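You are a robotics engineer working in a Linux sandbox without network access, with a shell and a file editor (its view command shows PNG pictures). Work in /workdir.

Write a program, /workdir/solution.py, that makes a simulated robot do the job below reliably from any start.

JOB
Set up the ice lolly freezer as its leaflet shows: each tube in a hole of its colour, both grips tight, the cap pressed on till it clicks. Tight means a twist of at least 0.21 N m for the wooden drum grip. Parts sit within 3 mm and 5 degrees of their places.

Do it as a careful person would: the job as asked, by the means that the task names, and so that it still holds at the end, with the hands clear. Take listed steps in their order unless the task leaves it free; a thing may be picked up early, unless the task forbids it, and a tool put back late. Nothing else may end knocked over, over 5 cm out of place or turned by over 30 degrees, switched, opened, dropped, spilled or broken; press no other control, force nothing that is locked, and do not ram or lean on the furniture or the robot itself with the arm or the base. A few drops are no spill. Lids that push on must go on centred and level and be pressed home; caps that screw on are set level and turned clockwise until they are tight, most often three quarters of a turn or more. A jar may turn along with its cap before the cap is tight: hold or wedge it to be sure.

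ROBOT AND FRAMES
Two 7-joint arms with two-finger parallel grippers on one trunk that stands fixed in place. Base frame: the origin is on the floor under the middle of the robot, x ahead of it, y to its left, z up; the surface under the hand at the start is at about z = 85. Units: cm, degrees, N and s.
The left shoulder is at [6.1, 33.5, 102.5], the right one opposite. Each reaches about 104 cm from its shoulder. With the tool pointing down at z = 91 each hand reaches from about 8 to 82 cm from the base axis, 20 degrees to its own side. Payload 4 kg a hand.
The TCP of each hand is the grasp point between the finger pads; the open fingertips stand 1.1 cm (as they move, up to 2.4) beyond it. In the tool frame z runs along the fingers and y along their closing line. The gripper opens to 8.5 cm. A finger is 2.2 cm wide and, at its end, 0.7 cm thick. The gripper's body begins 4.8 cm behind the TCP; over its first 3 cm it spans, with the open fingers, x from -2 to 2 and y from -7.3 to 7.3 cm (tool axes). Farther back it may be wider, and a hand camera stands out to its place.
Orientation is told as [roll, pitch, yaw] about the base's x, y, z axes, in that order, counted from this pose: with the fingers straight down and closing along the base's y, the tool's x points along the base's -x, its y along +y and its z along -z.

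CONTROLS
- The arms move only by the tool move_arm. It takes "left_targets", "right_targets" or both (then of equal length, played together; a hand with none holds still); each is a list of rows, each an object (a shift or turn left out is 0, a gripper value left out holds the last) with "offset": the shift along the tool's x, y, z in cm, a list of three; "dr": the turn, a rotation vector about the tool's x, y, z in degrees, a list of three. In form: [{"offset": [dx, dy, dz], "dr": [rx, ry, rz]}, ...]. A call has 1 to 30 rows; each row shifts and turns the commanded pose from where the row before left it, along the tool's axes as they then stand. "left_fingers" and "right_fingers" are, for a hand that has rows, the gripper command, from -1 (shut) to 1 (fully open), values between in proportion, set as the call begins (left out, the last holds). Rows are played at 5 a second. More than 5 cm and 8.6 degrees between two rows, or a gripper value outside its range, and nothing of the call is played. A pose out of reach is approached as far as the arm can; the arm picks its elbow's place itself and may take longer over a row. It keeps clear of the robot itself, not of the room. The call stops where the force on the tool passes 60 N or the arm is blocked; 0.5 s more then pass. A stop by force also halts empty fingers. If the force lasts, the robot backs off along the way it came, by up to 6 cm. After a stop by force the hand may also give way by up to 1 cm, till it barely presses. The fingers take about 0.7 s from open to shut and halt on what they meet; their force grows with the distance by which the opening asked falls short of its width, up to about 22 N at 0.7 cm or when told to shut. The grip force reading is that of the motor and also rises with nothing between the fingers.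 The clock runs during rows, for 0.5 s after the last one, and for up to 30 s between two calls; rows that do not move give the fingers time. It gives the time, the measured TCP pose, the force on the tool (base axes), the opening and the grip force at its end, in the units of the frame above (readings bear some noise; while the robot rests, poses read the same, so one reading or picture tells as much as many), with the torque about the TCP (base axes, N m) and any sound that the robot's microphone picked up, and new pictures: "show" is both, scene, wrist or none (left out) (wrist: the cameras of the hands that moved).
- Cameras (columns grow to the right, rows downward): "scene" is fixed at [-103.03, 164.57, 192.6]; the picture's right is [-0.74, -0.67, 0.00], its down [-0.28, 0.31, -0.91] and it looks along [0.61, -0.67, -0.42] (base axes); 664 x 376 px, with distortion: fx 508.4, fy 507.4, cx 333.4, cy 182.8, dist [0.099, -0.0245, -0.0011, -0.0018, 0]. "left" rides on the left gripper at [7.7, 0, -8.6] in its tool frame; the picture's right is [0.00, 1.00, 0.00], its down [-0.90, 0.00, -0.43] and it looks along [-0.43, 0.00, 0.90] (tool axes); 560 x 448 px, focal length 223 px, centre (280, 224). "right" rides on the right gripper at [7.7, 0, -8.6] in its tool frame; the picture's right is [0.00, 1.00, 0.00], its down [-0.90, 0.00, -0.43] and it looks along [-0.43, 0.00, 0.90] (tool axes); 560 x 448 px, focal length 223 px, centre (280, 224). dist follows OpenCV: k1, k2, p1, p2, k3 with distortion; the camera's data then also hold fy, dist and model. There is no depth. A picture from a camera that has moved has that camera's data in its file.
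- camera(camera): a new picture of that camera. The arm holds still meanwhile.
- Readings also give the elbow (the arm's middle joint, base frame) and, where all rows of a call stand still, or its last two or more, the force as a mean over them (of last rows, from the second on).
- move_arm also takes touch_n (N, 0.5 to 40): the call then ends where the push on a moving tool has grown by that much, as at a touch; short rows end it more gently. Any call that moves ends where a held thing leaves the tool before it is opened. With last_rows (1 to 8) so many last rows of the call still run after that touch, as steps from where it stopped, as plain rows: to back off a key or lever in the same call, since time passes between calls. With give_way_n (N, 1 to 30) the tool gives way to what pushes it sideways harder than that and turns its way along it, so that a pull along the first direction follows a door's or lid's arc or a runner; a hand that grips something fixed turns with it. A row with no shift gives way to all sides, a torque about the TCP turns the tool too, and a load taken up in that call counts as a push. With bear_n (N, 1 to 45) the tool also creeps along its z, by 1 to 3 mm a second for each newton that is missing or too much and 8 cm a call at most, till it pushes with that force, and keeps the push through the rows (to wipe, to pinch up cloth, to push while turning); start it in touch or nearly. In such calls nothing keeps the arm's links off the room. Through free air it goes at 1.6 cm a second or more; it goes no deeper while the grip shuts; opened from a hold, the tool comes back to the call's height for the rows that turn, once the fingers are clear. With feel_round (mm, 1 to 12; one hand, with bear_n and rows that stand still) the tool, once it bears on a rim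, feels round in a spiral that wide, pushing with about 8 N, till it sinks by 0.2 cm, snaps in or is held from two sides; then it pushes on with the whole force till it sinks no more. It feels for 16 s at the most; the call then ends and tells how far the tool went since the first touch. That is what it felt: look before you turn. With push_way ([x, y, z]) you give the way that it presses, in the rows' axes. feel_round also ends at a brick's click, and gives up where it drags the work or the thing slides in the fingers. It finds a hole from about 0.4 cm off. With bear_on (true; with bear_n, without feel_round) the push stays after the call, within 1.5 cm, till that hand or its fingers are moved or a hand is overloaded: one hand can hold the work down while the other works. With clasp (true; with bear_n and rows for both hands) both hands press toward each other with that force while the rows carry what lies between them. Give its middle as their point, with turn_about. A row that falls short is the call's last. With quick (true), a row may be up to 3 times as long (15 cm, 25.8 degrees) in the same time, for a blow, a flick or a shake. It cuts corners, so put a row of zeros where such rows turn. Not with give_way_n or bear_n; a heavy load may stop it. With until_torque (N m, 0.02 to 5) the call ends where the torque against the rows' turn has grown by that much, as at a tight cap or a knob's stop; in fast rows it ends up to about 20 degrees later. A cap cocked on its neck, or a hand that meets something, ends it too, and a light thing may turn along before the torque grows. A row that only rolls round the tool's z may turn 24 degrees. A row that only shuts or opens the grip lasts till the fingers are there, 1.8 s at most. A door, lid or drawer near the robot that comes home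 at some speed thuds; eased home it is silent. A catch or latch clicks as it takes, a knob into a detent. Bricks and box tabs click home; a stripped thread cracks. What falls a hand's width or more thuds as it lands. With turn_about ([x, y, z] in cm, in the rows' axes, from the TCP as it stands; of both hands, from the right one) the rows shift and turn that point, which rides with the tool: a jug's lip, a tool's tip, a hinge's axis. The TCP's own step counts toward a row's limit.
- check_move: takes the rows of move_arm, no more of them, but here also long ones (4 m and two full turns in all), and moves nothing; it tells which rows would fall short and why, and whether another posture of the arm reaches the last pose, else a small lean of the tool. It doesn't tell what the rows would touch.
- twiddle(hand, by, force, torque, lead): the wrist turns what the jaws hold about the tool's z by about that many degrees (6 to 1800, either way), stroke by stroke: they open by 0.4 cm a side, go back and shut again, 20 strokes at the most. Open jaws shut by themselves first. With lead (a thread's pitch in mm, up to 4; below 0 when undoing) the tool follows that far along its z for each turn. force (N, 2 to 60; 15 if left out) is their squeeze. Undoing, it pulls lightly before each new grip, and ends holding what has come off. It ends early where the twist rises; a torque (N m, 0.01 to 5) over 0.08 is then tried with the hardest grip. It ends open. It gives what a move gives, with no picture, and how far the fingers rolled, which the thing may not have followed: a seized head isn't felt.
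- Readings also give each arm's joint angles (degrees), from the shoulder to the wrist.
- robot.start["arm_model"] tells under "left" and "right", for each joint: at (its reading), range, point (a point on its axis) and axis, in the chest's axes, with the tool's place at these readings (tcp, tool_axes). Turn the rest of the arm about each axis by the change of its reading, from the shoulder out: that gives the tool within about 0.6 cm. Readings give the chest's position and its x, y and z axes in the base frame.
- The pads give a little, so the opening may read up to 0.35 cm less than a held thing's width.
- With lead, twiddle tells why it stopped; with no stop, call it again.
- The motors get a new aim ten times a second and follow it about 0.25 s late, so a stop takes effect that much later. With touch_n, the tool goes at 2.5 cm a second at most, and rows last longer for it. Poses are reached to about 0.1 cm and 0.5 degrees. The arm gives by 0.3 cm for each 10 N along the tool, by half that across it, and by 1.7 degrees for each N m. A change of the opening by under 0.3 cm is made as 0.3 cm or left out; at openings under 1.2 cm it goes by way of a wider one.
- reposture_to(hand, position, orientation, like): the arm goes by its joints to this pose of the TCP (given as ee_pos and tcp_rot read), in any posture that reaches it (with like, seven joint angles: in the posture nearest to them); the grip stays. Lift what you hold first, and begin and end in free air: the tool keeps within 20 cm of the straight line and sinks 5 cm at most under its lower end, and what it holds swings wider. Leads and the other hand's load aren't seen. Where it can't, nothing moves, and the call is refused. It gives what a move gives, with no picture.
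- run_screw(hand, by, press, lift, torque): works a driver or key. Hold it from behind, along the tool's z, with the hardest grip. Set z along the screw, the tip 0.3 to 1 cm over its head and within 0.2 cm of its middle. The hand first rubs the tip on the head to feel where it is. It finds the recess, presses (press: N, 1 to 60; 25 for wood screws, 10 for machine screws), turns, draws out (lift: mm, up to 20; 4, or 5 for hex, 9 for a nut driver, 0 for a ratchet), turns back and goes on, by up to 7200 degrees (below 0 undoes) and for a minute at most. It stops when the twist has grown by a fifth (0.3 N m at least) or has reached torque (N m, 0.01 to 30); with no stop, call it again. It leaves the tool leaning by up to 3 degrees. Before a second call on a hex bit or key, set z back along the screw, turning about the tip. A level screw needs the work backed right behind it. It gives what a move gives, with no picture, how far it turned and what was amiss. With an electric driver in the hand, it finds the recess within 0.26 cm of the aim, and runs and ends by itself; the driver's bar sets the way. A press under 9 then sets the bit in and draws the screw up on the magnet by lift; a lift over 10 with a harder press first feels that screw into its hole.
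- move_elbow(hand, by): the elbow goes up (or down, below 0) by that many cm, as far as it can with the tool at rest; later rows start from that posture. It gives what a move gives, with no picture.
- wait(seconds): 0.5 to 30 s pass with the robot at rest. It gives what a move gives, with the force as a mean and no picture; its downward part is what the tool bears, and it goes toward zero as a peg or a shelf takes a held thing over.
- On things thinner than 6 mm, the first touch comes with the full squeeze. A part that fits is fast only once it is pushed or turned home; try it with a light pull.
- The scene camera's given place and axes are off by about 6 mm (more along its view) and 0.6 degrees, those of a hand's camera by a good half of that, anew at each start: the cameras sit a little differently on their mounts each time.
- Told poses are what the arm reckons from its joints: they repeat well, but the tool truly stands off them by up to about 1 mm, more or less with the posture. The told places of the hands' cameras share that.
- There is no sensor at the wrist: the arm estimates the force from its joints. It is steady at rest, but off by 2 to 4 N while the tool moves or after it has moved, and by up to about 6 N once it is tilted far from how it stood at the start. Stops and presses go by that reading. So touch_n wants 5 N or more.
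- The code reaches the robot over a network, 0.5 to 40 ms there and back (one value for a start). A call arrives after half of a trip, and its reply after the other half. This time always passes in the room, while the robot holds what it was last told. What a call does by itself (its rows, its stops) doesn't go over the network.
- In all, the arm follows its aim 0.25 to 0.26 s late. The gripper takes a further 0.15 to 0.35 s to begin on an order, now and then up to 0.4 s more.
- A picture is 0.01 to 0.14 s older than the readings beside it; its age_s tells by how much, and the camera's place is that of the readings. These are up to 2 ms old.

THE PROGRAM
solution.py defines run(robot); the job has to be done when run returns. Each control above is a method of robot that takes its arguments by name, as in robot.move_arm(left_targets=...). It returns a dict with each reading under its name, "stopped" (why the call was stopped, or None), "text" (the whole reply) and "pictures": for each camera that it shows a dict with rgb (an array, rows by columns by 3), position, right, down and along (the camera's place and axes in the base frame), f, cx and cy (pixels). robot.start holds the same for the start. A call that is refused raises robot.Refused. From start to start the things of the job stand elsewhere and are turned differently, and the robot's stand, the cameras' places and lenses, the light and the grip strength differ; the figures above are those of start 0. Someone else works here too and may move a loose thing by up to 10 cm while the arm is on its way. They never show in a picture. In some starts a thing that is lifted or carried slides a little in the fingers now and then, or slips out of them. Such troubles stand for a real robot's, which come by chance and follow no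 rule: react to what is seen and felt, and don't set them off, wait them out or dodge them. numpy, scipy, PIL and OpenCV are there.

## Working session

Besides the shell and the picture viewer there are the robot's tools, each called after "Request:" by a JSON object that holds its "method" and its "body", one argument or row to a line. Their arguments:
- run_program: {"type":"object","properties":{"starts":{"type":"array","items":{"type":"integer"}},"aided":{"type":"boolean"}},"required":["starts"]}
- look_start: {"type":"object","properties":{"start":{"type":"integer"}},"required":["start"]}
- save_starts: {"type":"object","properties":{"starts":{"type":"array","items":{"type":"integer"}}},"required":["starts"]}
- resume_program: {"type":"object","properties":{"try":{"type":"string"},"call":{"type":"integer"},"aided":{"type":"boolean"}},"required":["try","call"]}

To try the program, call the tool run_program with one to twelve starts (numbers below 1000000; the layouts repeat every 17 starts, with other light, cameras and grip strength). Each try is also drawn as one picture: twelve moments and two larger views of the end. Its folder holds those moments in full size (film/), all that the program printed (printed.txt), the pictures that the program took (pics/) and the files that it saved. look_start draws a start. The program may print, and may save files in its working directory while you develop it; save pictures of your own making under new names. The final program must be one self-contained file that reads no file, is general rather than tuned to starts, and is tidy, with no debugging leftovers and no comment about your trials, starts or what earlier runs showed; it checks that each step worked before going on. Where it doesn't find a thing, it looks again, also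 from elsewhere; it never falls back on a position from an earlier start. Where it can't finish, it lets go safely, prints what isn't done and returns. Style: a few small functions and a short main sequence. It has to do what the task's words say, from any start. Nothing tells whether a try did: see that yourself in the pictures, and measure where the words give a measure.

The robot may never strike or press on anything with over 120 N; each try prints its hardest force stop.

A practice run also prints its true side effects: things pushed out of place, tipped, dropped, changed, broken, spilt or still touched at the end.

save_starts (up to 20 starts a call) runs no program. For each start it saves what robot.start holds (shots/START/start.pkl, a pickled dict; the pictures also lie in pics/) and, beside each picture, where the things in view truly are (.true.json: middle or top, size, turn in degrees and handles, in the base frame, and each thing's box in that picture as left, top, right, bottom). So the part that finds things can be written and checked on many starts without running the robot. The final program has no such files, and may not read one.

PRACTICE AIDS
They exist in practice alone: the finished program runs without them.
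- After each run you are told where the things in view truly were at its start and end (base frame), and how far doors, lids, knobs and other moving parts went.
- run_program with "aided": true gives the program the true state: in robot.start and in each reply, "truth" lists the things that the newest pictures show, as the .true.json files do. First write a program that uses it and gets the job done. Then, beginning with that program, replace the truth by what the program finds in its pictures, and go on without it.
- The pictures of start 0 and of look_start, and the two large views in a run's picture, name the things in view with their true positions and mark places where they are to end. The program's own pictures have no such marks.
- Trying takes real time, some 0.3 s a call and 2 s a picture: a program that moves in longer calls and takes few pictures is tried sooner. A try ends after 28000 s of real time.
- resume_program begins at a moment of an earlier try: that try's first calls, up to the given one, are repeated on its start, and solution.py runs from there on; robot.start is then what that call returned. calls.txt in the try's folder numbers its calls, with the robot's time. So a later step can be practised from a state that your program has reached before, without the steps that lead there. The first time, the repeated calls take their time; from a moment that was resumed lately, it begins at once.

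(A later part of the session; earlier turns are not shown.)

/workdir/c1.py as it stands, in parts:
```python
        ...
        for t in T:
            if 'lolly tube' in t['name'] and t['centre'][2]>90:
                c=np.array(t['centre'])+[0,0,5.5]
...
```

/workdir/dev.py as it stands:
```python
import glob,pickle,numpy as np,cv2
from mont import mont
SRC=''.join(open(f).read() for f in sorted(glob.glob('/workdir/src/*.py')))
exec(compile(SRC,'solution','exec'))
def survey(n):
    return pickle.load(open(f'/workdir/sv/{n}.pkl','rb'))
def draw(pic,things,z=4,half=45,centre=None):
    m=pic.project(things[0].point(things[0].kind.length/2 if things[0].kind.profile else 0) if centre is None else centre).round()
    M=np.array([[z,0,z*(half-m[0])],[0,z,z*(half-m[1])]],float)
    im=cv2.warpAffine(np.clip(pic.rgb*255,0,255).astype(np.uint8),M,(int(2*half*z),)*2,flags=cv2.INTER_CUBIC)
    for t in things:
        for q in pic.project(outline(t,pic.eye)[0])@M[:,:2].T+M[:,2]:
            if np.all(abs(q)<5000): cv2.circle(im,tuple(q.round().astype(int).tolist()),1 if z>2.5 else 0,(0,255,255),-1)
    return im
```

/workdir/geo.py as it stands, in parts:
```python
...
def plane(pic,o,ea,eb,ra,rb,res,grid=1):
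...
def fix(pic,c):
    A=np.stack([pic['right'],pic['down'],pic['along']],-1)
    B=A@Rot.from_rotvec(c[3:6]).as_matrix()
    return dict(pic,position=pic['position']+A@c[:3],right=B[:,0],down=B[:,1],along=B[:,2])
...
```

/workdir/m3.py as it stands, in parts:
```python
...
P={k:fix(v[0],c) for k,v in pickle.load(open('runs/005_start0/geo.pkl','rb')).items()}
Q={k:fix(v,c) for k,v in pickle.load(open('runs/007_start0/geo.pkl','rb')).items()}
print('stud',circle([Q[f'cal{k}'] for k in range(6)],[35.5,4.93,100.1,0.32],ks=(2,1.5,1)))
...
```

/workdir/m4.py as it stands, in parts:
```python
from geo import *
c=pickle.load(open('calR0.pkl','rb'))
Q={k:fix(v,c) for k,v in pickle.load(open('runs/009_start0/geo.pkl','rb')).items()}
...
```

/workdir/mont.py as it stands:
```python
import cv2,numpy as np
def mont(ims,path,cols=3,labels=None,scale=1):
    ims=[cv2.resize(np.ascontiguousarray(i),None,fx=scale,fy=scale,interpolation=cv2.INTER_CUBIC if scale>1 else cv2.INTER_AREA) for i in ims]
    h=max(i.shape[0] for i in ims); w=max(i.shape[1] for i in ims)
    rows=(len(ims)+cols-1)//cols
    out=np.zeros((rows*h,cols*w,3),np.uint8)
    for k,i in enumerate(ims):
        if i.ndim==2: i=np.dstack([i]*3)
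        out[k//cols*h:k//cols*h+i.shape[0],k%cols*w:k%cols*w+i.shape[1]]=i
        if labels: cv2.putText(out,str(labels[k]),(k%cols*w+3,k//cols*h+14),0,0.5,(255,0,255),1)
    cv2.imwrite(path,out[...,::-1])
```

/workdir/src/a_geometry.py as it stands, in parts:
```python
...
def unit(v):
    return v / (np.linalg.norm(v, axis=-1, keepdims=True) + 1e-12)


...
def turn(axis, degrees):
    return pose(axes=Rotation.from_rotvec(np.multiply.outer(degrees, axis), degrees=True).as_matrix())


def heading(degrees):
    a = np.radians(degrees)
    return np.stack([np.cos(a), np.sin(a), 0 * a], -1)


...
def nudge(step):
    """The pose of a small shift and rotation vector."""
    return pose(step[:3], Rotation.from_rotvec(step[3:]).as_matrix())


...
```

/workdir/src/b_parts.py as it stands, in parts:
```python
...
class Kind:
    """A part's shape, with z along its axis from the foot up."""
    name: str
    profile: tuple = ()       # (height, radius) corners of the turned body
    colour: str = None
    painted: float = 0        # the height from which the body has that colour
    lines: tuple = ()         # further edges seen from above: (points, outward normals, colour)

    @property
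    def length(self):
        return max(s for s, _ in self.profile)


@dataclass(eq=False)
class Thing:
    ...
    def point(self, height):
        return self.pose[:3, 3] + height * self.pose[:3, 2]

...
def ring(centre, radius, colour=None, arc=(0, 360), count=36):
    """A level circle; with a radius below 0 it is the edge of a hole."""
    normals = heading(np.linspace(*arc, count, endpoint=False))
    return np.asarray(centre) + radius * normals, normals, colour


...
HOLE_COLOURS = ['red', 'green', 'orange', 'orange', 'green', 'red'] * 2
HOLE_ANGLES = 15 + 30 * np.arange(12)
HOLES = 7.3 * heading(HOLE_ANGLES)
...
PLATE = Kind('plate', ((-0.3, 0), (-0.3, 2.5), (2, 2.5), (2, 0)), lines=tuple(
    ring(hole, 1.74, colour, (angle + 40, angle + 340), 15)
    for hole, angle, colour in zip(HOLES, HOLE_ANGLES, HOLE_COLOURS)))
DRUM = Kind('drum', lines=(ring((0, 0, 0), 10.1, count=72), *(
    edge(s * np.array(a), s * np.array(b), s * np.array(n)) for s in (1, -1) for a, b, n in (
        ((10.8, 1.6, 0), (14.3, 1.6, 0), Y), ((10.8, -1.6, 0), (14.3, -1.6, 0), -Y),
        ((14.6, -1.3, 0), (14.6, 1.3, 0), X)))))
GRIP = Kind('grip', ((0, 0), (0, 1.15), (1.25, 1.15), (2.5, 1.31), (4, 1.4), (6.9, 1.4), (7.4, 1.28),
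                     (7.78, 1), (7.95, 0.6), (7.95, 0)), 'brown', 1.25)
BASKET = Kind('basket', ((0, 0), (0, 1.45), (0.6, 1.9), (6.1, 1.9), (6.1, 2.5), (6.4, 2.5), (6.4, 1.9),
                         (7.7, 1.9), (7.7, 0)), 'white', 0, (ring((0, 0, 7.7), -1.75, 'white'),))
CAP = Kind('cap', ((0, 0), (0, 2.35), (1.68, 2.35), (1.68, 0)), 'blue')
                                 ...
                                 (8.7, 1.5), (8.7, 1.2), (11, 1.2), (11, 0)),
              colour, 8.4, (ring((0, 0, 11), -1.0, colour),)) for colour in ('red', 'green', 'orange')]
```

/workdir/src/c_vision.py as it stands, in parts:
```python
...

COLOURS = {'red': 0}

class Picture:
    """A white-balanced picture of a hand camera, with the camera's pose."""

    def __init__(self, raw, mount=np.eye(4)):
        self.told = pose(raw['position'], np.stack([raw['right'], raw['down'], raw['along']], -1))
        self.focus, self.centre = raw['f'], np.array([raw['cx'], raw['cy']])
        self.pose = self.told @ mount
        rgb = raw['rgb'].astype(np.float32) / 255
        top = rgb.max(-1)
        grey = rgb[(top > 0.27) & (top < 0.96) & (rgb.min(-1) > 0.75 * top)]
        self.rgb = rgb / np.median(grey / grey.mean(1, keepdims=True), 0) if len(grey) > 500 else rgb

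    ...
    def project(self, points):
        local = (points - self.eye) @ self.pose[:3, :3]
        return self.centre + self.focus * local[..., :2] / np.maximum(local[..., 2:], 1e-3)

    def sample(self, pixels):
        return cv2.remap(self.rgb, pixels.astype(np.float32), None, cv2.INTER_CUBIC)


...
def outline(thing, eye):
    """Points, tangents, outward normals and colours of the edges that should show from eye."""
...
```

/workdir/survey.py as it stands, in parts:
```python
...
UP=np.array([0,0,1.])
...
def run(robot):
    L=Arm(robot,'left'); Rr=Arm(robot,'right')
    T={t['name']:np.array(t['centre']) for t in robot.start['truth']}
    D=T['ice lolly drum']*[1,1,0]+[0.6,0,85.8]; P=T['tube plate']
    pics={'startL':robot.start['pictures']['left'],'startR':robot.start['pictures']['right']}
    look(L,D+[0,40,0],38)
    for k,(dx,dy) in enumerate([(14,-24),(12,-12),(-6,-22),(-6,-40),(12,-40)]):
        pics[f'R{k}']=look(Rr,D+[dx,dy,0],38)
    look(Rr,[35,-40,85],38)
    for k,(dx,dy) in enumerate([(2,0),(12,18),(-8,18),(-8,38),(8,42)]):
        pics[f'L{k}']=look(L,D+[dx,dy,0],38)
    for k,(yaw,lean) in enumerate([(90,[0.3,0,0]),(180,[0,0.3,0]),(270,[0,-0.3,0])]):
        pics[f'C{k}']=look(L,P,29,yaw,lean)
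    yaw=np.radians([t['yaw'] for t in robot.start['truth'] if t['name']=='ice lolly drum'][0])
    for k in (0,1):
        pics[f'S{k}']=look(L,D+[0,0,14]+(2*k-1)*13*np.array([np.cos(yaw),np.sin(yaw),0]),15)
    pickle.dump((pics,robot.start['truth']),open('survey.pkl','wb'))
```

```bash
cd /workdir; python - <<'E'
s=open('src/c_vision.py').read()
s=s.replace("COLOURS = {'red': 0}\n\n","""HUES = {'red': (3, 11), 'orange': (24, 6), 'green': (120, 45), 'brown': (21, 5),
        'yellow': (46, 8), 'blue': (208, 25)}       # degrees: middle and spread


def likeness(rgb, colour):
    \"\"\"How well pixels match a part's colour, from 0 to 1.\"\"\"
    hue, saturation, value = np.moveaxis(cv2.cvtColor(rgb.clip(0, 1), cv2.COLOR_RGB2HSV), -1, 0)
    if colour == 'dark':
        return np.clip((0.55 - value) / 0.25, 0, 1)
    if colour == 'white':
        return np.clip((0.42 - saturation) / 0.15, 0, 1) * np.clip(value / 0.15 - 1, 0, 1)
    middle, spread = HUES[colour]
    off = (hue - middle + 180) % 360 - 180
    return np.exp(-0.5 * (off / spread) ** 2) * np.clip(saturation / 0.1 - 1, 0, 1) * np.clip(value / 0.06 - 1, 0, 1)


""")
s=s.replace("""    def __init__(self, raw, mount=np.eye(4)):""","""    def __init__(self, raw, mount):""")
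s=s.replace("""        self.pose = self.told @ mount
""","""        self.mount = mount            # the camera's correction, shared by all its pictures
""")
s=s.replace("""    @property
    def eye(self):""","""    @property
    def pose(self):
        return self.told @ self.mount

    @property
    def eye(self):""")
s=s.replace("""        local = (points - self.eye) @ self.pose[:3, :3]
""","""        camera = self.pose
        local = (points - camera[:3, 3]) @ camera[:3, :3]
""")
s=s.replace("""    def sample(self, pixels):""","""    def shows(self, pixels):
        \"\"\"Whether pixels lie in the picture and off the fingers.\"\"\"
        across, down = np.moveaxis(abs(pixels - self.centre) / self.centre, -1, 0)
        return (across < 0.98) & (down < 0.98) & (pixels[..., 1] < self.clear_rows)

    def sample(self, pixels):""")
s=s.replace("""        rgb = raw['rgb'].astype""","""        self.clear_rows = 258
        rgb = raw['rgb'].astype""")
s+='''

def evidence(thing, picture, reach):
    """For each outline point: the picture's normal there, the offset of the best edge and its weight."""
    points, tangents, normals, colours = outline(thing, picture.eye)
    pixels = picture.project(points)
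    shown = picture.shows(pixels)
    if shown.mean() < 0.5:
        return None
    points, tangents, normals, colours, pixels = (a[shown] for a in (points, tangents, normals, colours, pixels))
    along = unit(picture.project(points + 0.01 * tangents) - pixels)
    across = along[:, ::-1] * [1, -1]
    across *= np.sign(dot(across, picture.project(points + 0.01 * normals) - pixels))[:, None]
    width = max(0.9, reach * picture.focus / np.linalg.norm(points - picture.eye, axis=1).mean())
    steps = 0.5 * np.arange(-int(4 * width) - 5, int(4 * width) + 6)
    line = pixels[:, None] + steps[:, None] * across[:, None]
    left, right = picture.sample(line + 0.7 * along[:, None]), picture.sample(line - 0.7 * along[:, None])
    strip = (left + right) / 2
    jump = np.linalg.norm(strip[:, 5:-3] - strip[:, 3:-5], axis=-1)
    skew = np.linalg.norm(left - right, axis=-1)[:, 4:-4]
    weight = jump ** 2 / (jump ** 2 + 2 * skew ** 2 + 0.03 ** 2 + (0.25 * jump.max(1, keepdims=True)) ** 2)
    for colour in set(colours) - {None}:
        like = likeness(strip[colours == colour], colour)
        weight[colours == colour] *= (0.1 + 0.9 * like[:, :-8]) * (1 - 0.4 * like[:, 8:])
    before, middle, after = jump[:, :-2], jump[:, 1:-1], jump[:, 2:]
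    offset = steps[5:-5] + 0.25 * (after - before) / np.maximum(2 * middle - before - after, 1e-6)
    weight = weight[:, 1:-1] * ((middle >= before) & (middle > after)) * np.exp(-0.5 * (offset / width) ** 2)
    best = np.arange(len(points)), weight.argmax(1)
    return points, across, offset[best] * (weight[best] > 0), weight[best]


def support(thing, pictures, reach=0):
    """How well the better half of the pictures bear out the thing's outline, from 0 to 1."""
    found = [evidence(thing, picture, reach) for picture in pictures]
    scores = sorted((e[3].mean() for e in found if e), reverse=True)
    count = max(min(len(pictures), 2), (len(scores) + 1) // 2)
    return sum(scores[:count]) / count


def fit(thing, pictures, spread, axes=np.eye(3), reaches=(0.4, 0.3, 0.2, 0.1, 0, 0)):
    """Move the thing onto its edges in the pictures.

    spread tells how far it may be off: three shifts and three turns (rad) about the given axes,
    and, where the camera's mount is to be found too, six more for that.
    """
    spread = np.r_[spread, np.zeros(12 - len(spread))]
    thing, total = replace(thing), np.zeros(12)
    for reach in reaches:
        pivot = pose(thing.middle, axes)
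        normal, pull = np.eye(12), -total
        for picture in pictures:
            if not (found := evidence(thing, picture, reach)):
                continue
            points, across, offset, weight = found
            moves = []
            for about, sign in ((pivot, 1), (picture.pose, -1)):
                moves += [sign * axis + 0 * points for axis in about[:3, :3].T]
                moves += [sign * np.cross(axis, points - about[:3, 3]) for axis in about[:3, :3].T]
            slope = dot(picture.project(points + 1e-3 * np.array(moves)) - picture.project(points), across).T
            slope *= 1e3 * spread
            normal += slope.T * weight @ slope
            pull += slope.T * weight @ offset
        step = np.linalg.solve(normal, pull)
        total += step
        thing.pose = pivot @ nudge((step * spread)[:6]) @ inverse(pivot) @ thing.pose
        pictures[0].mount[:] = pictures[0].mount @ nudge((step * spread)[6:])
    thing.score = support(thing, pictures)
    return thing


def doubled(vectors):
    """Plane vectors with their angle doubled, so that opposite ones agree."""
    x, y = vectors[..., 0], vectors[..., 1]
    return np.stack([x * x - y * y, 2 * x * y], -1)


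def edge_map(pictures, grid):
    """The mean direction and sureness of the edges that the pictures show on a level grid of points."""
    total, count = 0, 0
    for picture in pictures:
        pixels = picture.project(grid)
        shown = picture.shows(pixels)[..., None]
        slopes = np.stack(np.gradient(picture.sample(pixels), axis=(0, 1)), -1)
        total += shown * doubled(slopes).sum(2) / ((slopes ** 2).sum((2, 3))[..., None] + 0.035 ** 2)
        count += shown
    return (total / np.maximum(count, 1.5)).astype(np.float32)


def guesses(kind, pictures, area, lying, floor, count, cell=0.15):
    """The places in an area (two corners) at which the edges look most like the kind."""
    rest = pose((0, 0, floor + kind.lift))
    if lying:
        (s0, r0), (s1, r1) = kind.rests_on
        rest = turn(Y, 90 - np.degrees(np.arctan2(r1 - r0, s1 - s0)))
        rest[2, 3] += floor + r0 - s0 * rest[2, 2]
    level = floor + (kind.radius if lying else kind.lift + kind.top)
    points, _, normals, _ = outline(Thing(kind, rest), rest[:3, 3] + 1e3 * UP + 1e-3)
    near = abs(points[:, 2] - level) < 1.6
    points, normals = points[near, :2], unit(normals[near, :2])
    size = np.linalg.norm(points, axis=1).max()
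    half = int(size / cell) + 4
    x, y = (np.arange(low - half * cell, high + half * cell, cell) for low, high in zip(*area))
    edges = edge_map(pictures, np.stack(np.meshgrid(x, y, level, indexing='ij'), -1)[:, :, 0])
    yaws = np.arange(0, 360, 50 / size) if size > 3 else [0]
    responses = []
    for yaw in yaws:
        spin = turn(UP, yaw)[:2, :2].T
        stamp = np.zeros((2 * half + 1, 2 * half + 1, 2), np.float32)
        np.add.at(stamp, tuple(np.round(points @ spin / cell + half).astype(int).T), doubled(normals @ spin))
        responses.append(cv2.matchTemplate(edges, cv2.GaussianBlur(stamp, (0, 0), 0.8), cv2.TM_CCORR) / len(points))
    best, which = np.max(responses, 0), np.argmax(responses, 0)
    peaks = np.argwhere(best == cv2.dilate(best, np.ones((11, 11))))
    peaks = sorted(peaks, key=lambda at: -best[tuple(at)])[:count]
    return [Thing(kind, pose((x[i + half], y[j + half], 0)) @ turn(UP, yaws[which[i, j]]) @ rest, best[i, j])
            for i, j in peaks]
'''
open('src/c_vision.py','w').write(s)
s=open('src/b_parts.py').read()
s=s.replace("""
    @property
    def length(self):
        return max(s for s, _ in self.profile)
""","""    lift: float = 0           # the height of its origin as it stands
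    rests_on: tuple = ()      # the two corners that it lies on, if it can lie

    @property
    def length(self):
        return max((s for s, _ in self.profile), default=0)

    @property
    def top(self):
        return self.length if self.colour else 0

    @property
    def radius(self):
        return max(r for _, r in self.profile)
""")
s=s.replace("zip(HOLES, HOLE_ANGLES, HOLE_COLOURS)))","zip(HOLES, HOLE_ANGLES, HOLE_COLOURS)), lift=0.3)")
s=s.replace("((14.6, -1.3, 0), (14.6, 1.3, 0), X)))))","((14.6, -1.3, 0), (14.6, 1.3, 0), X)))), lift=12.5)")
s=s.replace("'brown', 1.25)","'brown', 1.25, rests_on=((4, 1.4), (6.9, 1.4)))")
s=s.replace("(ring((0, 0, 7.7), -1.75, 'white'),))","(ring((0, 0, 7.7), -1.75, 'white'),),\n              rests_on=((0.6, 1.9), (6.1, 2.5)))")
s=s.replace("(ring((0, 0, 11), -1.0, colour),))","(ring((0, 0, 11), 1, 'dark'),), rests_on=((0.9, 1.1), (8.4, 1.5)))\n        ")
open('src/b_parts.py','w').write(s)
E
cat > c2.py <<'E'
from dev import *
import time,sys
np.set_printoptions(precision=2,suppress=True,linewidth=200)
for n in range(17):
    P,T=survey(n); m=np.eye(4); t0=time.time()
    tr={t['name']:t for t in T}
    pics=[Picture(P[k],m) for k in ('L0','L1','L2','L3','L4')]
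    area=((20,-5),(62,75))
    g=guesses(PLATE,pics,area,False,85.8,3)
    G=[replace(a,pose=a.pose@turn(UP,k)) for a in g for k in range(0,180,30)]
    G=sorted(G,key=lambda a:-support(a,pics,0.3))
    p=fit(G[0],pics,(1,1,1,0,0,.1))
    C=[Picture(P[k],m) for k in ('C0','C1','C2')]
    p2=fit(p,C+pics,(1,1,1,0,0,.1,.4,.4,.4,.01,.01,.01),reaches=(.5,.4,.3,.2,.1,.1,0,0,0))
    d=guesses(DRUM,pics,area,False,85.8,2)
    d1=fit(d[0],pics,(1,1,1,0,0,.1)); d2=fit(d1,[Picture(P[k],m) for k in ('S0','S1','L0')],(1,1,1,0,0,.1))
    yaw=lambda t:round(np.degrees(np.arctan2(t.pose[1,0],t.pose[0,0]))%180,2)
    print(n,np.array([a.score for a in g]),round(p.score,2),round(p2.score,2),p2.pose[:3,3]-tr['tube plate']['centre'],yaw(p2),tr['tube plate']['yaw']%180,m[:3,3],Rotation.from_matrix(m[:3,:3]).as_rotvec(degrees=True),'|',np.array([a.score for a in d]),round(d1.score,2),round(d2.score,2),d1.pose[:3,3],yaw(d1),d2.pose[:3,3],yaw(d2),round(time.time()-t0))
    pickle.dump(m,open(f'sv/mL{n}.pkl','wb'))
E
python c2.py
```

```text
0 [0.81 0.2  0.2 ] 0.71 0.76 [-0.04 -0.02 -0.75] 90.02 90.0 [0.27 0.19 0.06] [ 0.    0.14 -0.36] | [0.75 0.25] 0.71 0.75 [35.43 17.93 98.25] 89.95 [35.41 17.94 98.27] 90.06 3
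1 [0.81 0.19 0.19] 0.74 0.77 [-0.02  0.09 -0.83] 90.78 91.0 [ 0.09 -0.14 -0.19] [ 0.07  0.28 -0.13] | [0.58 0.2 ] 0.68 0.34 [38.13 21.   98.18] 14.24 [38.15 21.03 98.14] 14.14 4
2 [0.69 0.19 0.18] 0.67 0.75 [ 0.09  0.11 -0.92] 95.96 96.0 [-0.01 -0.26  0.53] [ 0.11 -0.29  0.27] | [0.61 0.23] 0.71 0.67 [35.6  12.97 98.03] 90.23 [35.59 13.   98.03] 90.26 4
3 [0.79 0.19 0.19] 0.75 0.78 [-0.03  0.1  -0.83] 179.07 179.0 [ 0.06  0.04 -0.13] [0.08 0.14 0.29] | [0.7  0.22] 0.66 0.7 [41.58 22.1  98.15] 89.86 [41.59 22.1  98.13] 89.84 3
4 [0.69 0.18 0.17] 0.78 0.76 [-0.04  0.06 -0.81] 90.07 90.0 [ 0.21  0.41 -0.31] [-0.21 -0.02 -0.01] | [0.68 0.24] 0.7 0.73 [35.45 18.01 98.14] 90.08 [35.47 18.   98.13] 90.09 3
5 [0.8  0.19 0.19] 0.7 0.72 [ 0.03 -0.08 -0.81] 89.9 90.0 [ 0.17 -0.1  -0.14] [-0.11  0.05 -0.21] | [0.73 0.23] 0.7 0.74 [35.48 17.87 98.16] 89.95 [35.46 17.87 98.14] 89.9 3
6 [0.73 0.19 0.19] 0.78 0.78 [-0.05  0.07 -0.78] 89.99 90.0 [-0.07 -0.06  0.44] [0.02 0.02 0.12] | [0.71 0.23] 0.7 0.69 [40.42  8.   98.16] 89.94 [40.42  8.04 98.12] 90.08 4
7 [0.63 0.18 0.18] 0.74 0.76 [-0.18  0.27 -0.81] 89.94 90.0 [ 0.19  0.12 -0.77] [-0.12  0.17  0.3 ] | [0.73 0.22] 0.71 0.74 [35.25 18.17 98.16] 89.9 [35.28 18.14 98.19] 89.91 4
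8 [0.6  0.18 0.17] 0.77 0.79 [ 0.02  0.05 -0.75] 90.0 90.0 [0.12 0.22 1.05] [-0.11 -0.22  0.03] | [0.68 0.23] 0.72 0.39 [40.45  7.98 98.22] 90.01 [40.46  8.01 98.16] 90.04 4
9 [0.76 0.18 0.18] 0.77 0.78 [-0.09  0.   -0.79] 90.04 90.0 [-0.37  0.19 -0.22] [ 0.15 -0.17  0.07] | [0.66 0.25] 0.68 0.72 [35.43 27.94 98.16] 90.0 [35.4  27.93 98.17] 90.08 4
10 [0.6  0.17 0.17] 0.76 0.78 [-0.02  0.01 -0.66] 89.97 90.0 [-0.4   0.1   0.72] [ 0.15 -0.11  0.13] | [0.68 0.22] 0.69 0.37 [35.47 17.99 98.28] 90.14 [35.45 18.05 98.16] 90.09 4
11 [0.79 0.18 0.18] 0.72 0.71 [ 0.02  0.12 -0.84] 90.17 90.0 [-0.02 -0.19 -0.15] [-0.05  0.17  0.06] | [0.67 0.22] 0.73 0.72 [35.57 23.02 98.13] 90.14 [35.59 23.   98.15] 90.14 4
12 [0.77 0.2  0.19] 0.76 0.77 [ 0.04  0.08 -0.89] 90.05 90.0 [-0.05  0.01 -0.34] [-0.19  0.16 -0.12] | [0.72 0.24] 0.71 0.74 [35.5  22.99 98.08] 90.02 [35.5  22.97 98.12] 90.01 4
13 [0.82 0.2  0.19] 0.78 0.78 [ 0.02  0.   -0.87] 89.98 90.0 [-0.03  0.27  0.08] [0.15 0.28 0.11] | [0.68 0.23] 0.7 0.71 [40.47 12.91 98.11] 89.98 [40.49 12.9  98.11] 90.04 4
14 [0.7  0.18 0.18] 0.72 0.76 [-0.06 -0.05 -0.78] 90.05 90.0 [-0.27  0.06 -0.49] [ 0.23  0.12 -0.2 ] | [0.49 0.21] 0.67 0.36 [46.59 14.18 98.18] 1.86 [46.59 14.23 98.08] 1.88 4
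15 [0.69 0.17 0.17] 0.6 0.69 [-0.06  0.03 -0.71] 90.02 90.0 [ 0.11  0.2  -0.37] [-0.15  0.34 -0.26] | [0.67 0.23] 0.71 0.68 [45.39 22.99 98.21] 90.03 [45.42 22.99 98.11] 90.06 4
16 [0.64 0.18 0.18] 0.76 0.77 [-0.04  0.03 -0.79] 94.29 94.0 [-0.04 -0.31  0.59] [0.47 0.04 0.21] | [0.74 0.25] 0.71 0.39 [35.42 27.98 98.21] 90.0 [35.42 28.01 98.15] 90.08 4
```

```bash
cd /workdir; cat > c3.py <<'E'
from dev import *
import time,sys
np.set_printoptions(precision=2,suppress=True,linewidth=200)
UPR=(1,1,.5,0,0,0); LY=(1,1,.5,.03,.03,.2)
def find(kinds,pics,area,lying,count):
    out=[]
    for floor in (85,85.8):
        for g in guesses(kinds[0],pics,area,lying,floor,count):
            G=[replace(g,kind=k) for k in kinds]
            if lying: G+=[replace(a,pose=pose(a.middle)@turn(UP,180)@pose(-a.middle)@a.pose) for a in G]
            b=max(G,key=lambda a:support(a,pics,.3))
            f=fit(b,pics,LY if lying else UPR); f.g=g.score; out.append(f)
    out.sort(key=lambda t:-t.score); keep=[]
    for t in out:
        if all(np.linalg.norm(t.middle-k.middle)>2 for k in keep): keep.append(t)
    return keep
if __name__=='__main__':
  for n in map(int,sys.argv[1:]):
    P,T=survey(n); m=np.eye(4); t0=time.time()
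    D=np.array([t['centre'] for t in T if t['name']=='ice lolly drum'][0])
    pics=[Picture(P[k],m) for k in ('R0','R1','R2','R3','R4')]
    area=((D[0]-22,D[1]-58),(D[0]+22,D[1]-8))
    tr=[t for t in T if 'lolly tube' in t['name'] or 'cup' in t['name']]
    print('==',n)
    for name,kinds,lying,count in (('tu',TUBES,False,16),('tl',TUBES,True,6),('gu',[GRIP],False,6),('gl',[GRIP],True,6),('cup',[CUP],False,5)):
        F=find(kinds,pics,area,lying,count); s=''; 
        for f in F:
            ok=[t for t in tr if np.linalg.norm((np.array(t['centre'])-f.middle)[:2])<1.2 and t['name'].split()[0]==f.kind.colour and (t['centre'][2]<88)==lying]
            if ok or f.score>0.25: s+=f" {'+' if ok else f.kind.colour[0] if name[0]!='g' else ''}{f.score:.2f}/{f.g:.2f}"
        want=sum(1 for t in tr if ('tube' in t['name'])==(name[0]=='t') and (t['centre'][2]<88)==lying) if name[0]!='g' else ''
        print(name,want,s)
    print(round(time.time()-t0),'s')
E
python c3.py 0 1 2 8 14
```

```text
== 0
tu 11  +0.61/0.76 +0.61/0.72 +0.56/0.73 +0.55/0.74 +0.53/0.74 +0.51/0.51 +0.49/0.74 +0.46/0.73 +0.46/0.71 +0.46/0.69 +0.45/0.63
tl 1  +0.61/0.31 o0.37/0.25 o0.34/0.24 r0.26/0.24
gu   0.48/0.39
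gl   0.50/0.44 0.35/0.46 0.29/0.44 0.26/0.45
cup 1  +0.56/0.52
9 s
== 1
tu 11  +0.67/0.66 +0.60/0.67 +0.53/0.72 +0.52/0.72 +0.51/0.73 +0.49/0.70 +0.45/0.67 +0.45/0.73 +0.44/0.70 +0.43/0.68 +0.42/0.66
tl 1  +0.61/0.39 o0.34/0.24 o0.33/0.24 o0.33/0.25 o0.32/0.24 g0.30/0.26 o0.25/0.24
gu   0.48/0.49
gl   0.50/0.57 0.40/0.48 0.35/0.52
cup 1  +0.48/0.46
9 s
== 2
tu 10  +0.58/0.57 +0.55/0.54 +0.53/0.52 +0.53/0.62 +0.52/0.62 +0.51/0.63 +0.51/0.49 +0.50/0.60 +0.50/0.62 +0.50/0.61
tl 2  +0.58/0.25 o0.39/0.24 o0.34/0.24 o0.32/0.24 r0.30/0.25 o0.30/0.24
gu  
gl   0.53/0.54 0.51/0.47 0.28/0.42 0.25/0.42
cup 1  +0.45/0.41
10 s
== 8
tu 11  +0.64/0.60 +0.56/0.70 +0.54/0.43 +0.52/0.59 +0.51/0.70 +0.49/0.59 +0.48/0.72 +0.47/0.74 +0.46/0.70 +0.42/0.71 +0.41/0.45
tl 1  +0.50/0.28 r0.29/0.27 o0.29/0.27 o0.28/0.27 r0.28/0.27 r0.25/0.28
gu   0.30/0.51
gl   0.47/0.47 0.43/0.46 0.31/0.43 0.30/0.43
cup 1  +0.45/0.55
9 s
== 14
tu 11  +0.54/0.66 +0.50/0.78 +0.49/0.60 +0.48/0.68 +0.46/0.78 +0.46/0.76 +0.45/0.75 +0.44/0.76 +0.43/0.72 +0.42/0.72 +0.39/0.66
tl 1  +0.53/0.31 g0.38/0.26 o0.37/0.30 o0.33/0.26 o0.33/0.26 o0.27/0.30
gu  
gl   0.55/0.57 0.55/0.60 0.41/0.54 0.36/0.56
cup 1  +0.47/0.55
10 s
```

```bash
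cd /workdir; cat > c4.py <<'E'
from c3 import *
ims=[];lab=[]
for n in (1,2,14):
    P,T=survey(n); m=np.eye(4)
    D=np.array([t['centre'] for t in T if t['name']=='ice lolly drum'][0])
    pics=[Picture(P[k],m) for k in ('R0','R1','R2','R3','R4')]
    area=((D[0]-22,D[1]-58),(D[0]+22,D[1]-8))
    for kinds in (TUBES,[GRIP]):
        for f in find(kinds,pics,area,True,6)[:3]:
            p=max(pics,key=lambda p:support(f,[p]))
            ims.append(draw(p,[f],3,45)); lab.append(f'{n} {f.kind.name} {f.score:.2f}')
mont(ims,'v/a.png',6,lab)
E
python c4.py
```

```text
(no output)
```

View /workdir/v/a.png

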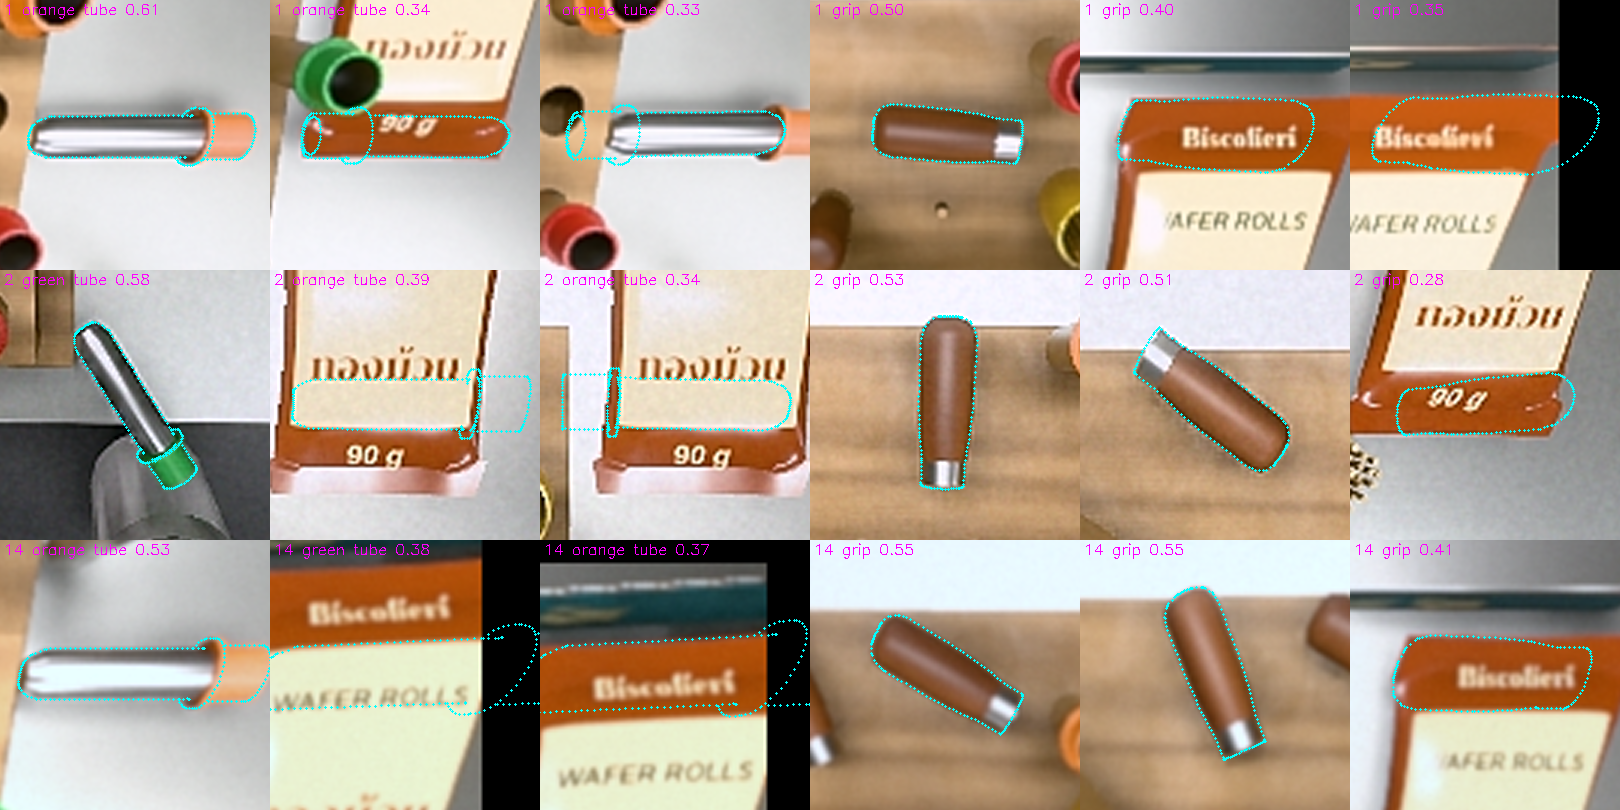

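```bash
cd /workdir; python - <<'E'
s=open('src/c_vision.py').read()
i=s.index("def edge_map")
s=s[:i]+'''def level_maps(pictures, grid, colours):
    """What the pictures show on a level grid of points: the edges' direction, and each colour."""
    total, count = 0, 0
    for picture in pictures:
        pixels = picture.project(grid)
        rgb, shown = picture.sample(pixels), picture.shows(pixels)[..., None]
        slopes = np.stack(np.gradient(rgb, axis=(0, 1)), -1)
        edges = doubled(slopes).sum(2) / ((slopes ** 2).sum((2, 3))[..., None] + 0.035 ** 2)
        total += shown * np.dstack([edges] + [likeness(rgb, colour) for colour in colours])
        count += shown
    return (total / np.maximum(count, 1.5)).astype(np.float32)


def resting(kind, floor, lying):
    """The pose of a kind that stands or lies at the origin, on a floor of that height."""
    if not lying:
        return pose((0, 0, floor + kind.lift))
    (s0, r0), (s1, r1) = kind.rests_on
    rest = turn(Y, 90 - np.degrees(np.arctan2(r1 - r0, s1 - s0)))
    return pose((-kind.length / 2, 0, floor + r0 - s0 * rest[2, 2])) @ rest


def guesses(kind, rest, pictures, area, count, cell=0.18):
    """The shifts and turns of a resting pose, within an area (two corners), that look most like the kind."""
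    level = Thing(kind, rest).point(kind.top)[2]
    points, _, normals, colours = outline(Thing(kind, rest), rest[:3, 3] + 1e3 * UP + 1e-3)
    near = abs(points[:, 2] - level) < 1.6
    points, normals, colours = points[near, :2], unit(normals[near, :2]), colours[near]
    names, size = sorted(set(colours) - {None}), np.linalg.norm(points, axis=1).max()
    half = int(size / cell) + 5
    x, y = (np.arange(low - half * cell, high + half * cell, cell) for low, high in zip(*area))
    maps = level_maps(pictures, np.stack(np.meshgrid(x, y, level, indexing='ij'), -1)[:, :, 0], names)

    def match(channels, places, values):
        stamp = np.zeros((2 * half + 1, 2 * half + 1, values.shape[1]), np.float32)
        np.add.at(stamp, tuple(np.round(places / cell + half).astype(int).T), values)
        return cv2.matchTemplate(channels, cv2.GaussianBlur(stamp, (0, 0), 0.7), cv2.TM_CCORR)

    yaws, responses = np.arange(0, 360, 45 / size) if size > 3 else [0], []
    for yaw in yaws:
        p, n = (a @ turn(UP, yaw)[:2, :2].T for a in (points, normals))
        responses.append(match(maps[..., :2], p, doubled(n) / len(p)))
        if names:
            paint = (colours[:, None] == names) / (colours != None).sum()
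            contrast = match(maps[..., 2:], np.vstack([p - 0.4 * n, p + 0.5 * n]), np.vstack([paint, -paint]))
            responses[-1] *= 0.2 + contrast.clip(0, 0.5)
    best, which = np.max(responses, 0), np.argmax(responses, 0)
    peaks = sorted(np.argwhere(best == cv2.dilate(best, np.ones((11, 11)))), key=lambda at: -best[tuple(at)])
    return [Thing(kind, pose((x[i + half], y[j + half], 0)) @ turn(UP, yaws[which[i, j]]) @ rest, best[i, j])
            for i, j in peaks[:count]]
'''
s=s.replace('''    found = [evidence(thing, picture, reach) for picture in pictures]
    scores = sorted((e[3].mean() for e in found if e), reverse=True)
''','''    scores = []
    for picture in pictures:
        if found := evidence(thing, picture, reach):
            _, across, _, weight = found
            sides = np.clip(across @ heading(np.arange(0, 360, 60))[:, :2].T, 0, 1) ** 4 + 1e-3
            scores.append(np.exp(np.log(weight @ sides / sides.sum(0) + 0.02).mean()) * body_colour(thing, picture))
    scores.sort(reverse=True)
''')
s=s.replace('''def support(thing''','''def body_colour(thing, picture):
    """For a lying thing, how well its painted and its bare part show their colours, from 0 to 1."""
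    kind = thing.kind
    if abs(thing.pose[2, 2]) > 0.3 or not kind.painted:
        return 1
    match = 1
    for colour, ends in (('steel', (0.3, kind.painted - 0.3)), (kind.colour, (kind.painted + 0.5, kind.length - 0.5))):
        rgb = picture.sample(picture.project(thing.point(np.linspace(*ends, 12)[None, :, None])))
        match *= min(1, 0.2 + 1.6 * likeness(rgb, colour).mean())
    return match


def support(thing''')
s=s.replace("""    if colour == 'white':
        return np.clip((0.42 - saturation) / 0.15, 0, 1) * np.clip(value / 0.15 - 1, 0, 1)
""","""    if colour in ('white', 'steel'):
        return np.clip((0.42 - saturation) / 0.15, 0, 1) * np.clip(value / 0.15 - 1, colour == 'steel', 1)
""")
open('src/c_vision.py','w').write(s)
E
cat > c3.py <<'E'
from dev import *
import time,sys
cv2.setNumThreads(1)
np.set_printoptions(precision=2,suppress=True,linewidth=200)
UPR=(1,1,.5,0,0,0); LY=(1,1,.5,.03,.03,.2)
def find(kinds,pics,area,lying,count):
    out=[]
    for kind in kinds:
      for floor in (85,85.8):
        rest=resting(kind,floor,lying)
        for r,g in enumerate(guesses(kind,rest,pics,area,count)):
            q=support(g,pics,.3)
            if q<0.12: continue
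            f=fit(g,pics,LY if lying else UPR); f.g=(r,q); f.dz=f.middle[2]-g.middle[2]
            if abs(f.dz)<0.9: out.append(f)
    out.sort(key=lambda t:-t.score); keep=[]
    for t in out:
        if all(np.linalg.norm(t.middle-k.middle)>2 for k in keep): keep.append(t)
    return keep
if __name__=='__main__':
  for n in map(int,sys.argv[1:]):
    P,T=survey(n); m=np.eye(4); t0=time.time()
    D=np.array([t['centre'] for t in T if t['name']=='ice lolly drum'][0])
    pics=[Picture(P[k],m) for k in ('R0','R1','R2','R3','R4')]
    mL=pickle.load(open(f'sv/mL{n}.pkl','rb')); lp=[Picture(P[k],mL) for k in ('L0','L1','L2','L3','L4')]
    area=((D[0]-22,D[1]-58),(D[0]+22,D[1]-8)); la=((D[0]-22,D[1]+8),(D[0]+22,D[1]+55))
    tr=[t for t in T if 'lolly tube' in t['name'] or 'cup' in t['name'] or 'basket' in t['name']]
    out=[]
    for name,kinds,lying,count in (('tu',TUBES,False,16),('tl',TUBES,True,4),('gu',[GRIP],False,5),('gl',[GRIP],True,5),('cup',[CUP],False,4),('bu',[BASKET],False,6),('bl',[BASKET],True,6),('cap',[CAP],False,3)):
        left=name in('bu','bl','cap')
        F=find(kinds,lp if left else pics,la if left else area,lying,count); s=''; good=[]
        key={'t':'tube','c':'cup','b':'basket','g':'none'}[name[0]] if name!='cap' else 'none'
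        mine=[t for t in tr if key in t['name'] and (t['centre'][2]<88.5)==lying]
        for f in F:
            ok=[t for t in mine if np.linalg.norm((np.array(t['centre'])-f.middle)[:2])<1.2 and t['name'].split()[0] in (f.kind.colour,'salt')]
            if ok: good.append(f)
            elif f.score>0.2: s+=f" {f.score:.2f}"+(f'#{f.g[0]}' if key=='none' else '!')
        if good: s=f" +{len(good)}/{len(mine)} {min(f.score for f in good):.2f}#{max(f.g[0] for f in good)}q{min(f.g[1] for f in good):.2f}"+s
        if len(good)<len(mine): s+=' MISS'
        if s: out.append(name+s)
    print(n,' | '.join(out),round(time.time()-t0),'s',flush=True)
E
export OMP_NUM_THREADS=1 OPENBLAS_NUM_THREADS=1; python c3.py 0 1 2 3 4 5 6 7 8 > o1 & python c3.py 9 10 11 12 13 14 15 16 > o2; wait; cat o1 o2
```

```text
0 tu +11/11 0.47#7q0.45 0.20! 0.20! | tl +1/1 0.60#0q0.35 0.22! | gu 0.53#0 0.26#1 0.21#4 | gl 0.50#2 | cup +1/1 0.49#0q0.50 | bu +1/1 0.50#0q0.48 0.25! | cap 0.78#0 17 s
1 tu +11/11 0.45#5q0.41 | tl +1/1 0.58#0q0.55 0.27! 0.21! | gu 0.55#2 | gl 0.48#4 0.30#1 0.21#2 | cup +1/1 0.43#0q0.45 | bu 0.23! | bl +1/1 0.29#3q0.31 0.41! | cap 0.83#0 16 s
2 tu +10/10 0.52#9q0.47 0.27! 0.27! 0.26! 0.24! 0.23! 0.23! 0.22! 0.22! 0.21! | tl +2/2 0.59#1q0.33 0.30! 0.26! 0.25! 0.25! 0.24! 0.22! | gu 0.25#2 0.23#2 0.22#0 0.21#1 | gl 0.55#0 0.50#2 | cup +1/1 0.41#0q0.45 | bu +1/1 0.57#0q0.53 0.27! 0.21! | cap 0.80#0 18 s
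3 tu +12/12 0.47#11q0.50 | tl 0.24! 0.22! | gu 0.21#0 | gl 0.60#0 0.59#2 0.31#3 | cup +1/1 0.36#0q0.45 | bu 0.24! | bl +1/1 0.54#5q0.42 0.25! 0.24! 0.20! | cap 0.83#0 16 s
4 tu +11/11 0.44#10q0.37 0.24! 0.21! 0.20! | tl +1/1 0.55#0q0.54 0.33! 0.23! | gu 0.30#0 0.28#0 | gl 0.55#0 0.52#3 | cup +1/1 0.42#0q0.48 | bu +1/1 0.60#0q0.52 0.24! | bl 0.27! 0.24! 0.22! 0.21! | cap 0.80#0 18 s
5 tu +12/12 0.44#10q0.35 0.24! 0.23! 0.23! | tl 0.36! 0.27! 0.27! | gu 0.29#0 0.23#4 0.20#0 | gl 0.53#3 0.47#2 0.32#1 | cup +1/1 0.46#0q0.50 | bu +1/1 0.58#0q0.53 0.22! | bl 0.20! | cap 0.79#0 16 s
6 tu +12/12 0.44#11q0.45 0.24! | tl 0.23! 0.22! 0.20! | gu 0.31#3 | gl 0.57#0 0.46#2 | cup +1/1 0.45#0q0.41 | bu +1/1 0.58#0q0.51 0.25! | cap 0.78#0 15 s
7 tu +10/10 0.45#9q0.44 0.23! 0.20! | tl +2/2 0.58#0q0.43 0.23! 0.22! | gu 0.50#0 0.26#1 | gl 0.57#0 | cup +1/1 0.38#0q0.48 | bu +1/1 0.51#0q0.48 0.25! | cap 0.81#0 17 s
8 tu +11/11 0.45#10q0.33 0.23! 0.22! 0.21! 0.21! 0.20! 0.20! | tl +1/1 0.49#0q0.46 0.26! 0.21! | gu 0.26#2 0.26#0 0.21#1 | gl 0.49#3 0.46#1 | cup +1/1 0.43#0q0.47 | bu +1/1 0.52#0q0.39 0.25! | cap 0.82#0 15 s
9 tu +11/11 0.45#10q0.47 0.21! 0.20! 0.20! | tl +1/1 0.57#0q0.45 0.23! 0.20! | gu 0.23#0 | gl 0.51#0 0.48#2 | cup +1/1 0.43#0q0.41 | bu +1/1 0.52#0q0.44 0.23! | bl 0.21! 0.20! | cap 0.81#0 17 s
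10 tu +11/11 0.45#7q0.39 0.26! 0.23! 0.21! 0.21! | tl +1/1 0.58#0q0.46 0.27! 0.24! 0.23! 0.21! | gu 0.24#0 | gl 0.61#2 0.49#0 | cup +1/1 0.42#0q0.44 | bu +1/1 0.53#0q0.46 0.26! | bl 0.21! | cap 0.80#0 17 s
11 tu +11/11 0.37#7q0.37 | tl +1/1 0.45#0q0.41 0.32! 0.24! | gu 0.27#0 0.24#2 | gl 0.55#0 0.39#3 | cup +1/1 0.39#0q0.38 | bu +1/1 0.56#0q0.43 0.27! | bl 0.24! 0.20! | cap 0.81#0 17 s
12 tu +10/10 0.49#8q0.48 0.24! 0.22! 0.22! 0.20! 0.20! | tl +2/2 0.61#1q0.47 0.32! 0.24! 0.21! 0.21! | gu 0.22#2 0.22#3 0.22#0 | gl 0.51#0 0.48#1 | cup +1/1 0.51#0q0.53 | bu +1/1 0.57#0q0.61 0.23! | bl 0.22! 0.21! | cap 0.78#0 17 s
13 tu +10/10 0.43#6q0.46 0.21! | tl +2/2 0.47#1q0.39 0.21! 0.21! | gu 0.25#0 0.22#0 | gl 0.62#1 0.55#1 | cup +1/1 0.45#0q0.48 | bu +1/1 0.51#0q0.54 0.27! | bl 0.22! | cap 0.81#0 17 s
14 tu +11/11 0.42#6q0.42 | tl +1/1 0.48#0q0.45 0.25! | gl 0.55#0 0.51#3 0.30#1 0.26#3 | cup +1/1 0.41#0q0.43 | bu +1/1 0.58#0q0.49 0.22! | cap 0.81#0 16 s
15 tu +12/12 0.39#3q0.39 | tl 0.21! | gu 0.28#0 | gl 0.48#0 0.38#3 | cup +1/1 0.43#0q0.48 | bu +1/1 0.57#0q0.50 0.24! | bl 0.21! | cap 0.79#0 16 s
16 tu +12/12 0.41#8q0.42 0.29! 0.21! 0.21! 0.21! | tl 0.26! 0.20! | gu 0.27#2 0.22#0 0.22#4 | gl 0.49#0 0.45#1 | cup +1/1 0.44#0q0.49 | bu +1/1 0.54#0q0.60 0.25! | cap 0.78#0 16 s
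```

```bash
cd /workdir; cat > c4.py <<'E'
from c3 import *
ims=[];lab=[]
for n,ly in ((1,1),(3,1),(5,0)):
    P,T=survey(n); mL=pickle.load(open(f'sv/mL{n}.pkl','rb')); pics=[Picture(P[k],mL) for k in ('L0','L1','L2','L3','L4')]
    D=np.array([t['centre'] for t in T if t['name']=='ice lolly drum'][0]); la=((D[0]-22,D[1]+8),(D[0]+22,D[1]+55))
    print([t for t in T if 'basket' in t['name']])
    for f in find([BASKET],pics,la,ly,6)[:2 if n==1 else 1]:
        print(f.middle,f.pose[:3,2],f.g,f.dz)
        for p in pics[1:4]:
            ims.append(draw(p,[f],4,35)); lab.append(f'{n} {f.kind.name} {f.score:.2f} {support(f,[p]):.2f}')
mont(ims,'v/a.png',6,lab)
E
python c4.py
```

```text
[{'name': 'salt basket', 'centre': [21.4, 67.8, 87.2], 'size': [5.0, 5.0, 7.7], 'yaw': -6.0, 'tilt': 84, 'foot_top_z': [83.8, 90.6]}]
[22.08 65.95 88.39] [-0.24  0.97  0.05] (0, np.float64(0.36342604697434633)) 0.3391832886575088
[21.43 67.96 87.57] [ 0.25 -0.97  0.02] (3, np.float64(0.3077824654789004)) 0.31935220862237657
[{'name': 'salt basket', 'centre': [33.3, 66.2, 87.3], 'size': [5.0, 5.0, 7.7], 'yaw': -25.0, 'tilt': 84, 'foot_top_z': [83.4, 91.1]}]
[33.27 66.26 87.22] [0.48 0.87 0.1 ] (5, np.float64(0.42007708904081487)) -0.8358061776448409
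[{'name': 'salt basket', 'centre': [23.7, 50.0, 89.6], 'size': [5.0, 5.0, 7.7], 'yaw': -90.0, 'tilt': 0, 'foot_top_z': [85.8, 93.5]}]
[23.73 49.94 89.62] [0. 0. 1.] (0, np.float64(0.5254650191779915)) 0.7716834472001182
```

View /workdir/v/a.png

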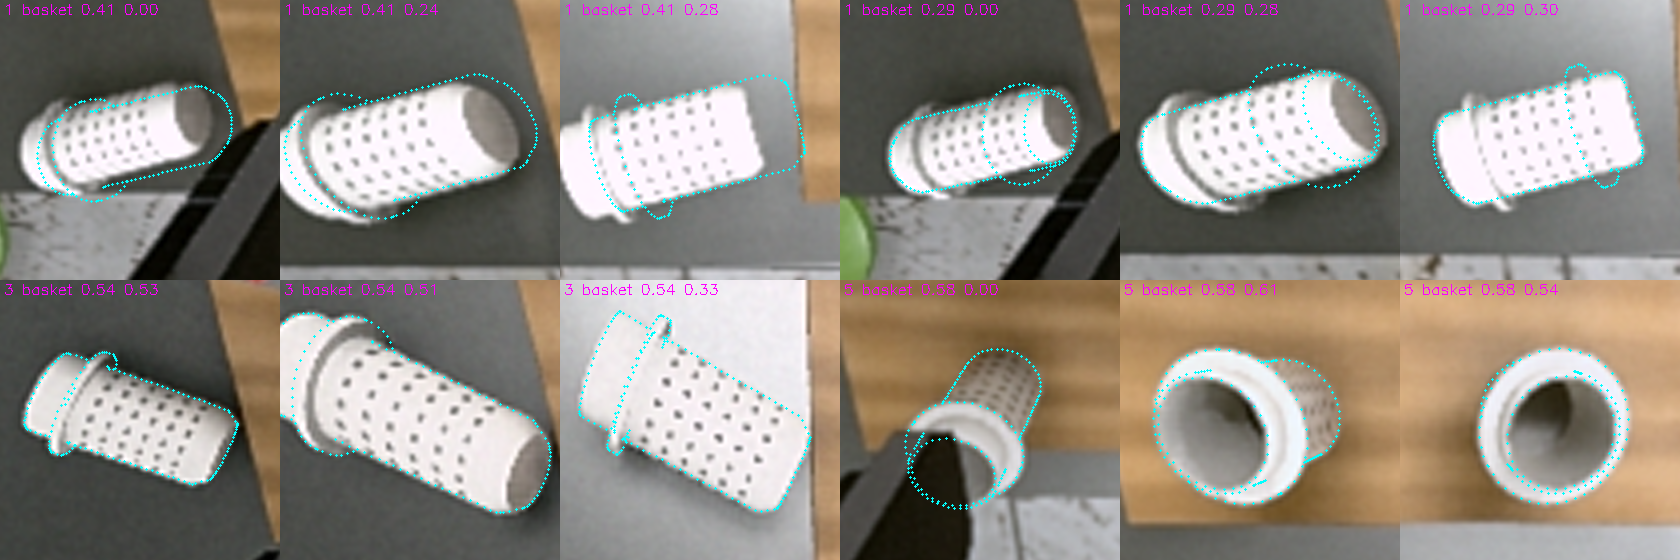

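```bash
cd /workdir; python - <<'E'
s=open('src/c_vision.py').read()
s=s.replace("""    level = Thing(kind, rest).point(kind.top)[2]
""","""    level = Thing(kind, rest).point(kind.top if rest[2, 2] > 0.5 else kind.length / 2)[2]
""")
open('src/c_vision.py','w').write(s)
import pickle,numpy as np
from geo import *
P=pickle.load(open('runs/007_start0/geo.pkl','rb')); cR=pickle.load(open('calR0.pkl','rb'))
ims=[plane(fix(P['r3'],cR),[28,-10,90.4],np.array([-1.,0,0]),np.array([0,-1.,0]),(-15,10),(-13,13),0.045,1)]
S=pickle.load(open('sv/13.pkl','rb'))[0]
ims.append(plane(S['R2'],[33,-15,90.4],np.array([-1.,0,0]),np.array([0,-1.,0]),(-15,10),(-13,13),0.045,1))
S=pickle.load(open('sv/1.pkl','rb'))[0]
a=np.radians(14-45); c=np.array([38.14+12.5*np.cos(a),21.02+12.5*np.sin(a),92.3])
ims.append(plane(S['L0'],c,np.array([-1.,0,0]),np.array([0,-1.,0]),(-5,5),(-5,5),0.02,1))
mont(ims,'v/a.png',3)
E
```

```text
(no output)
```

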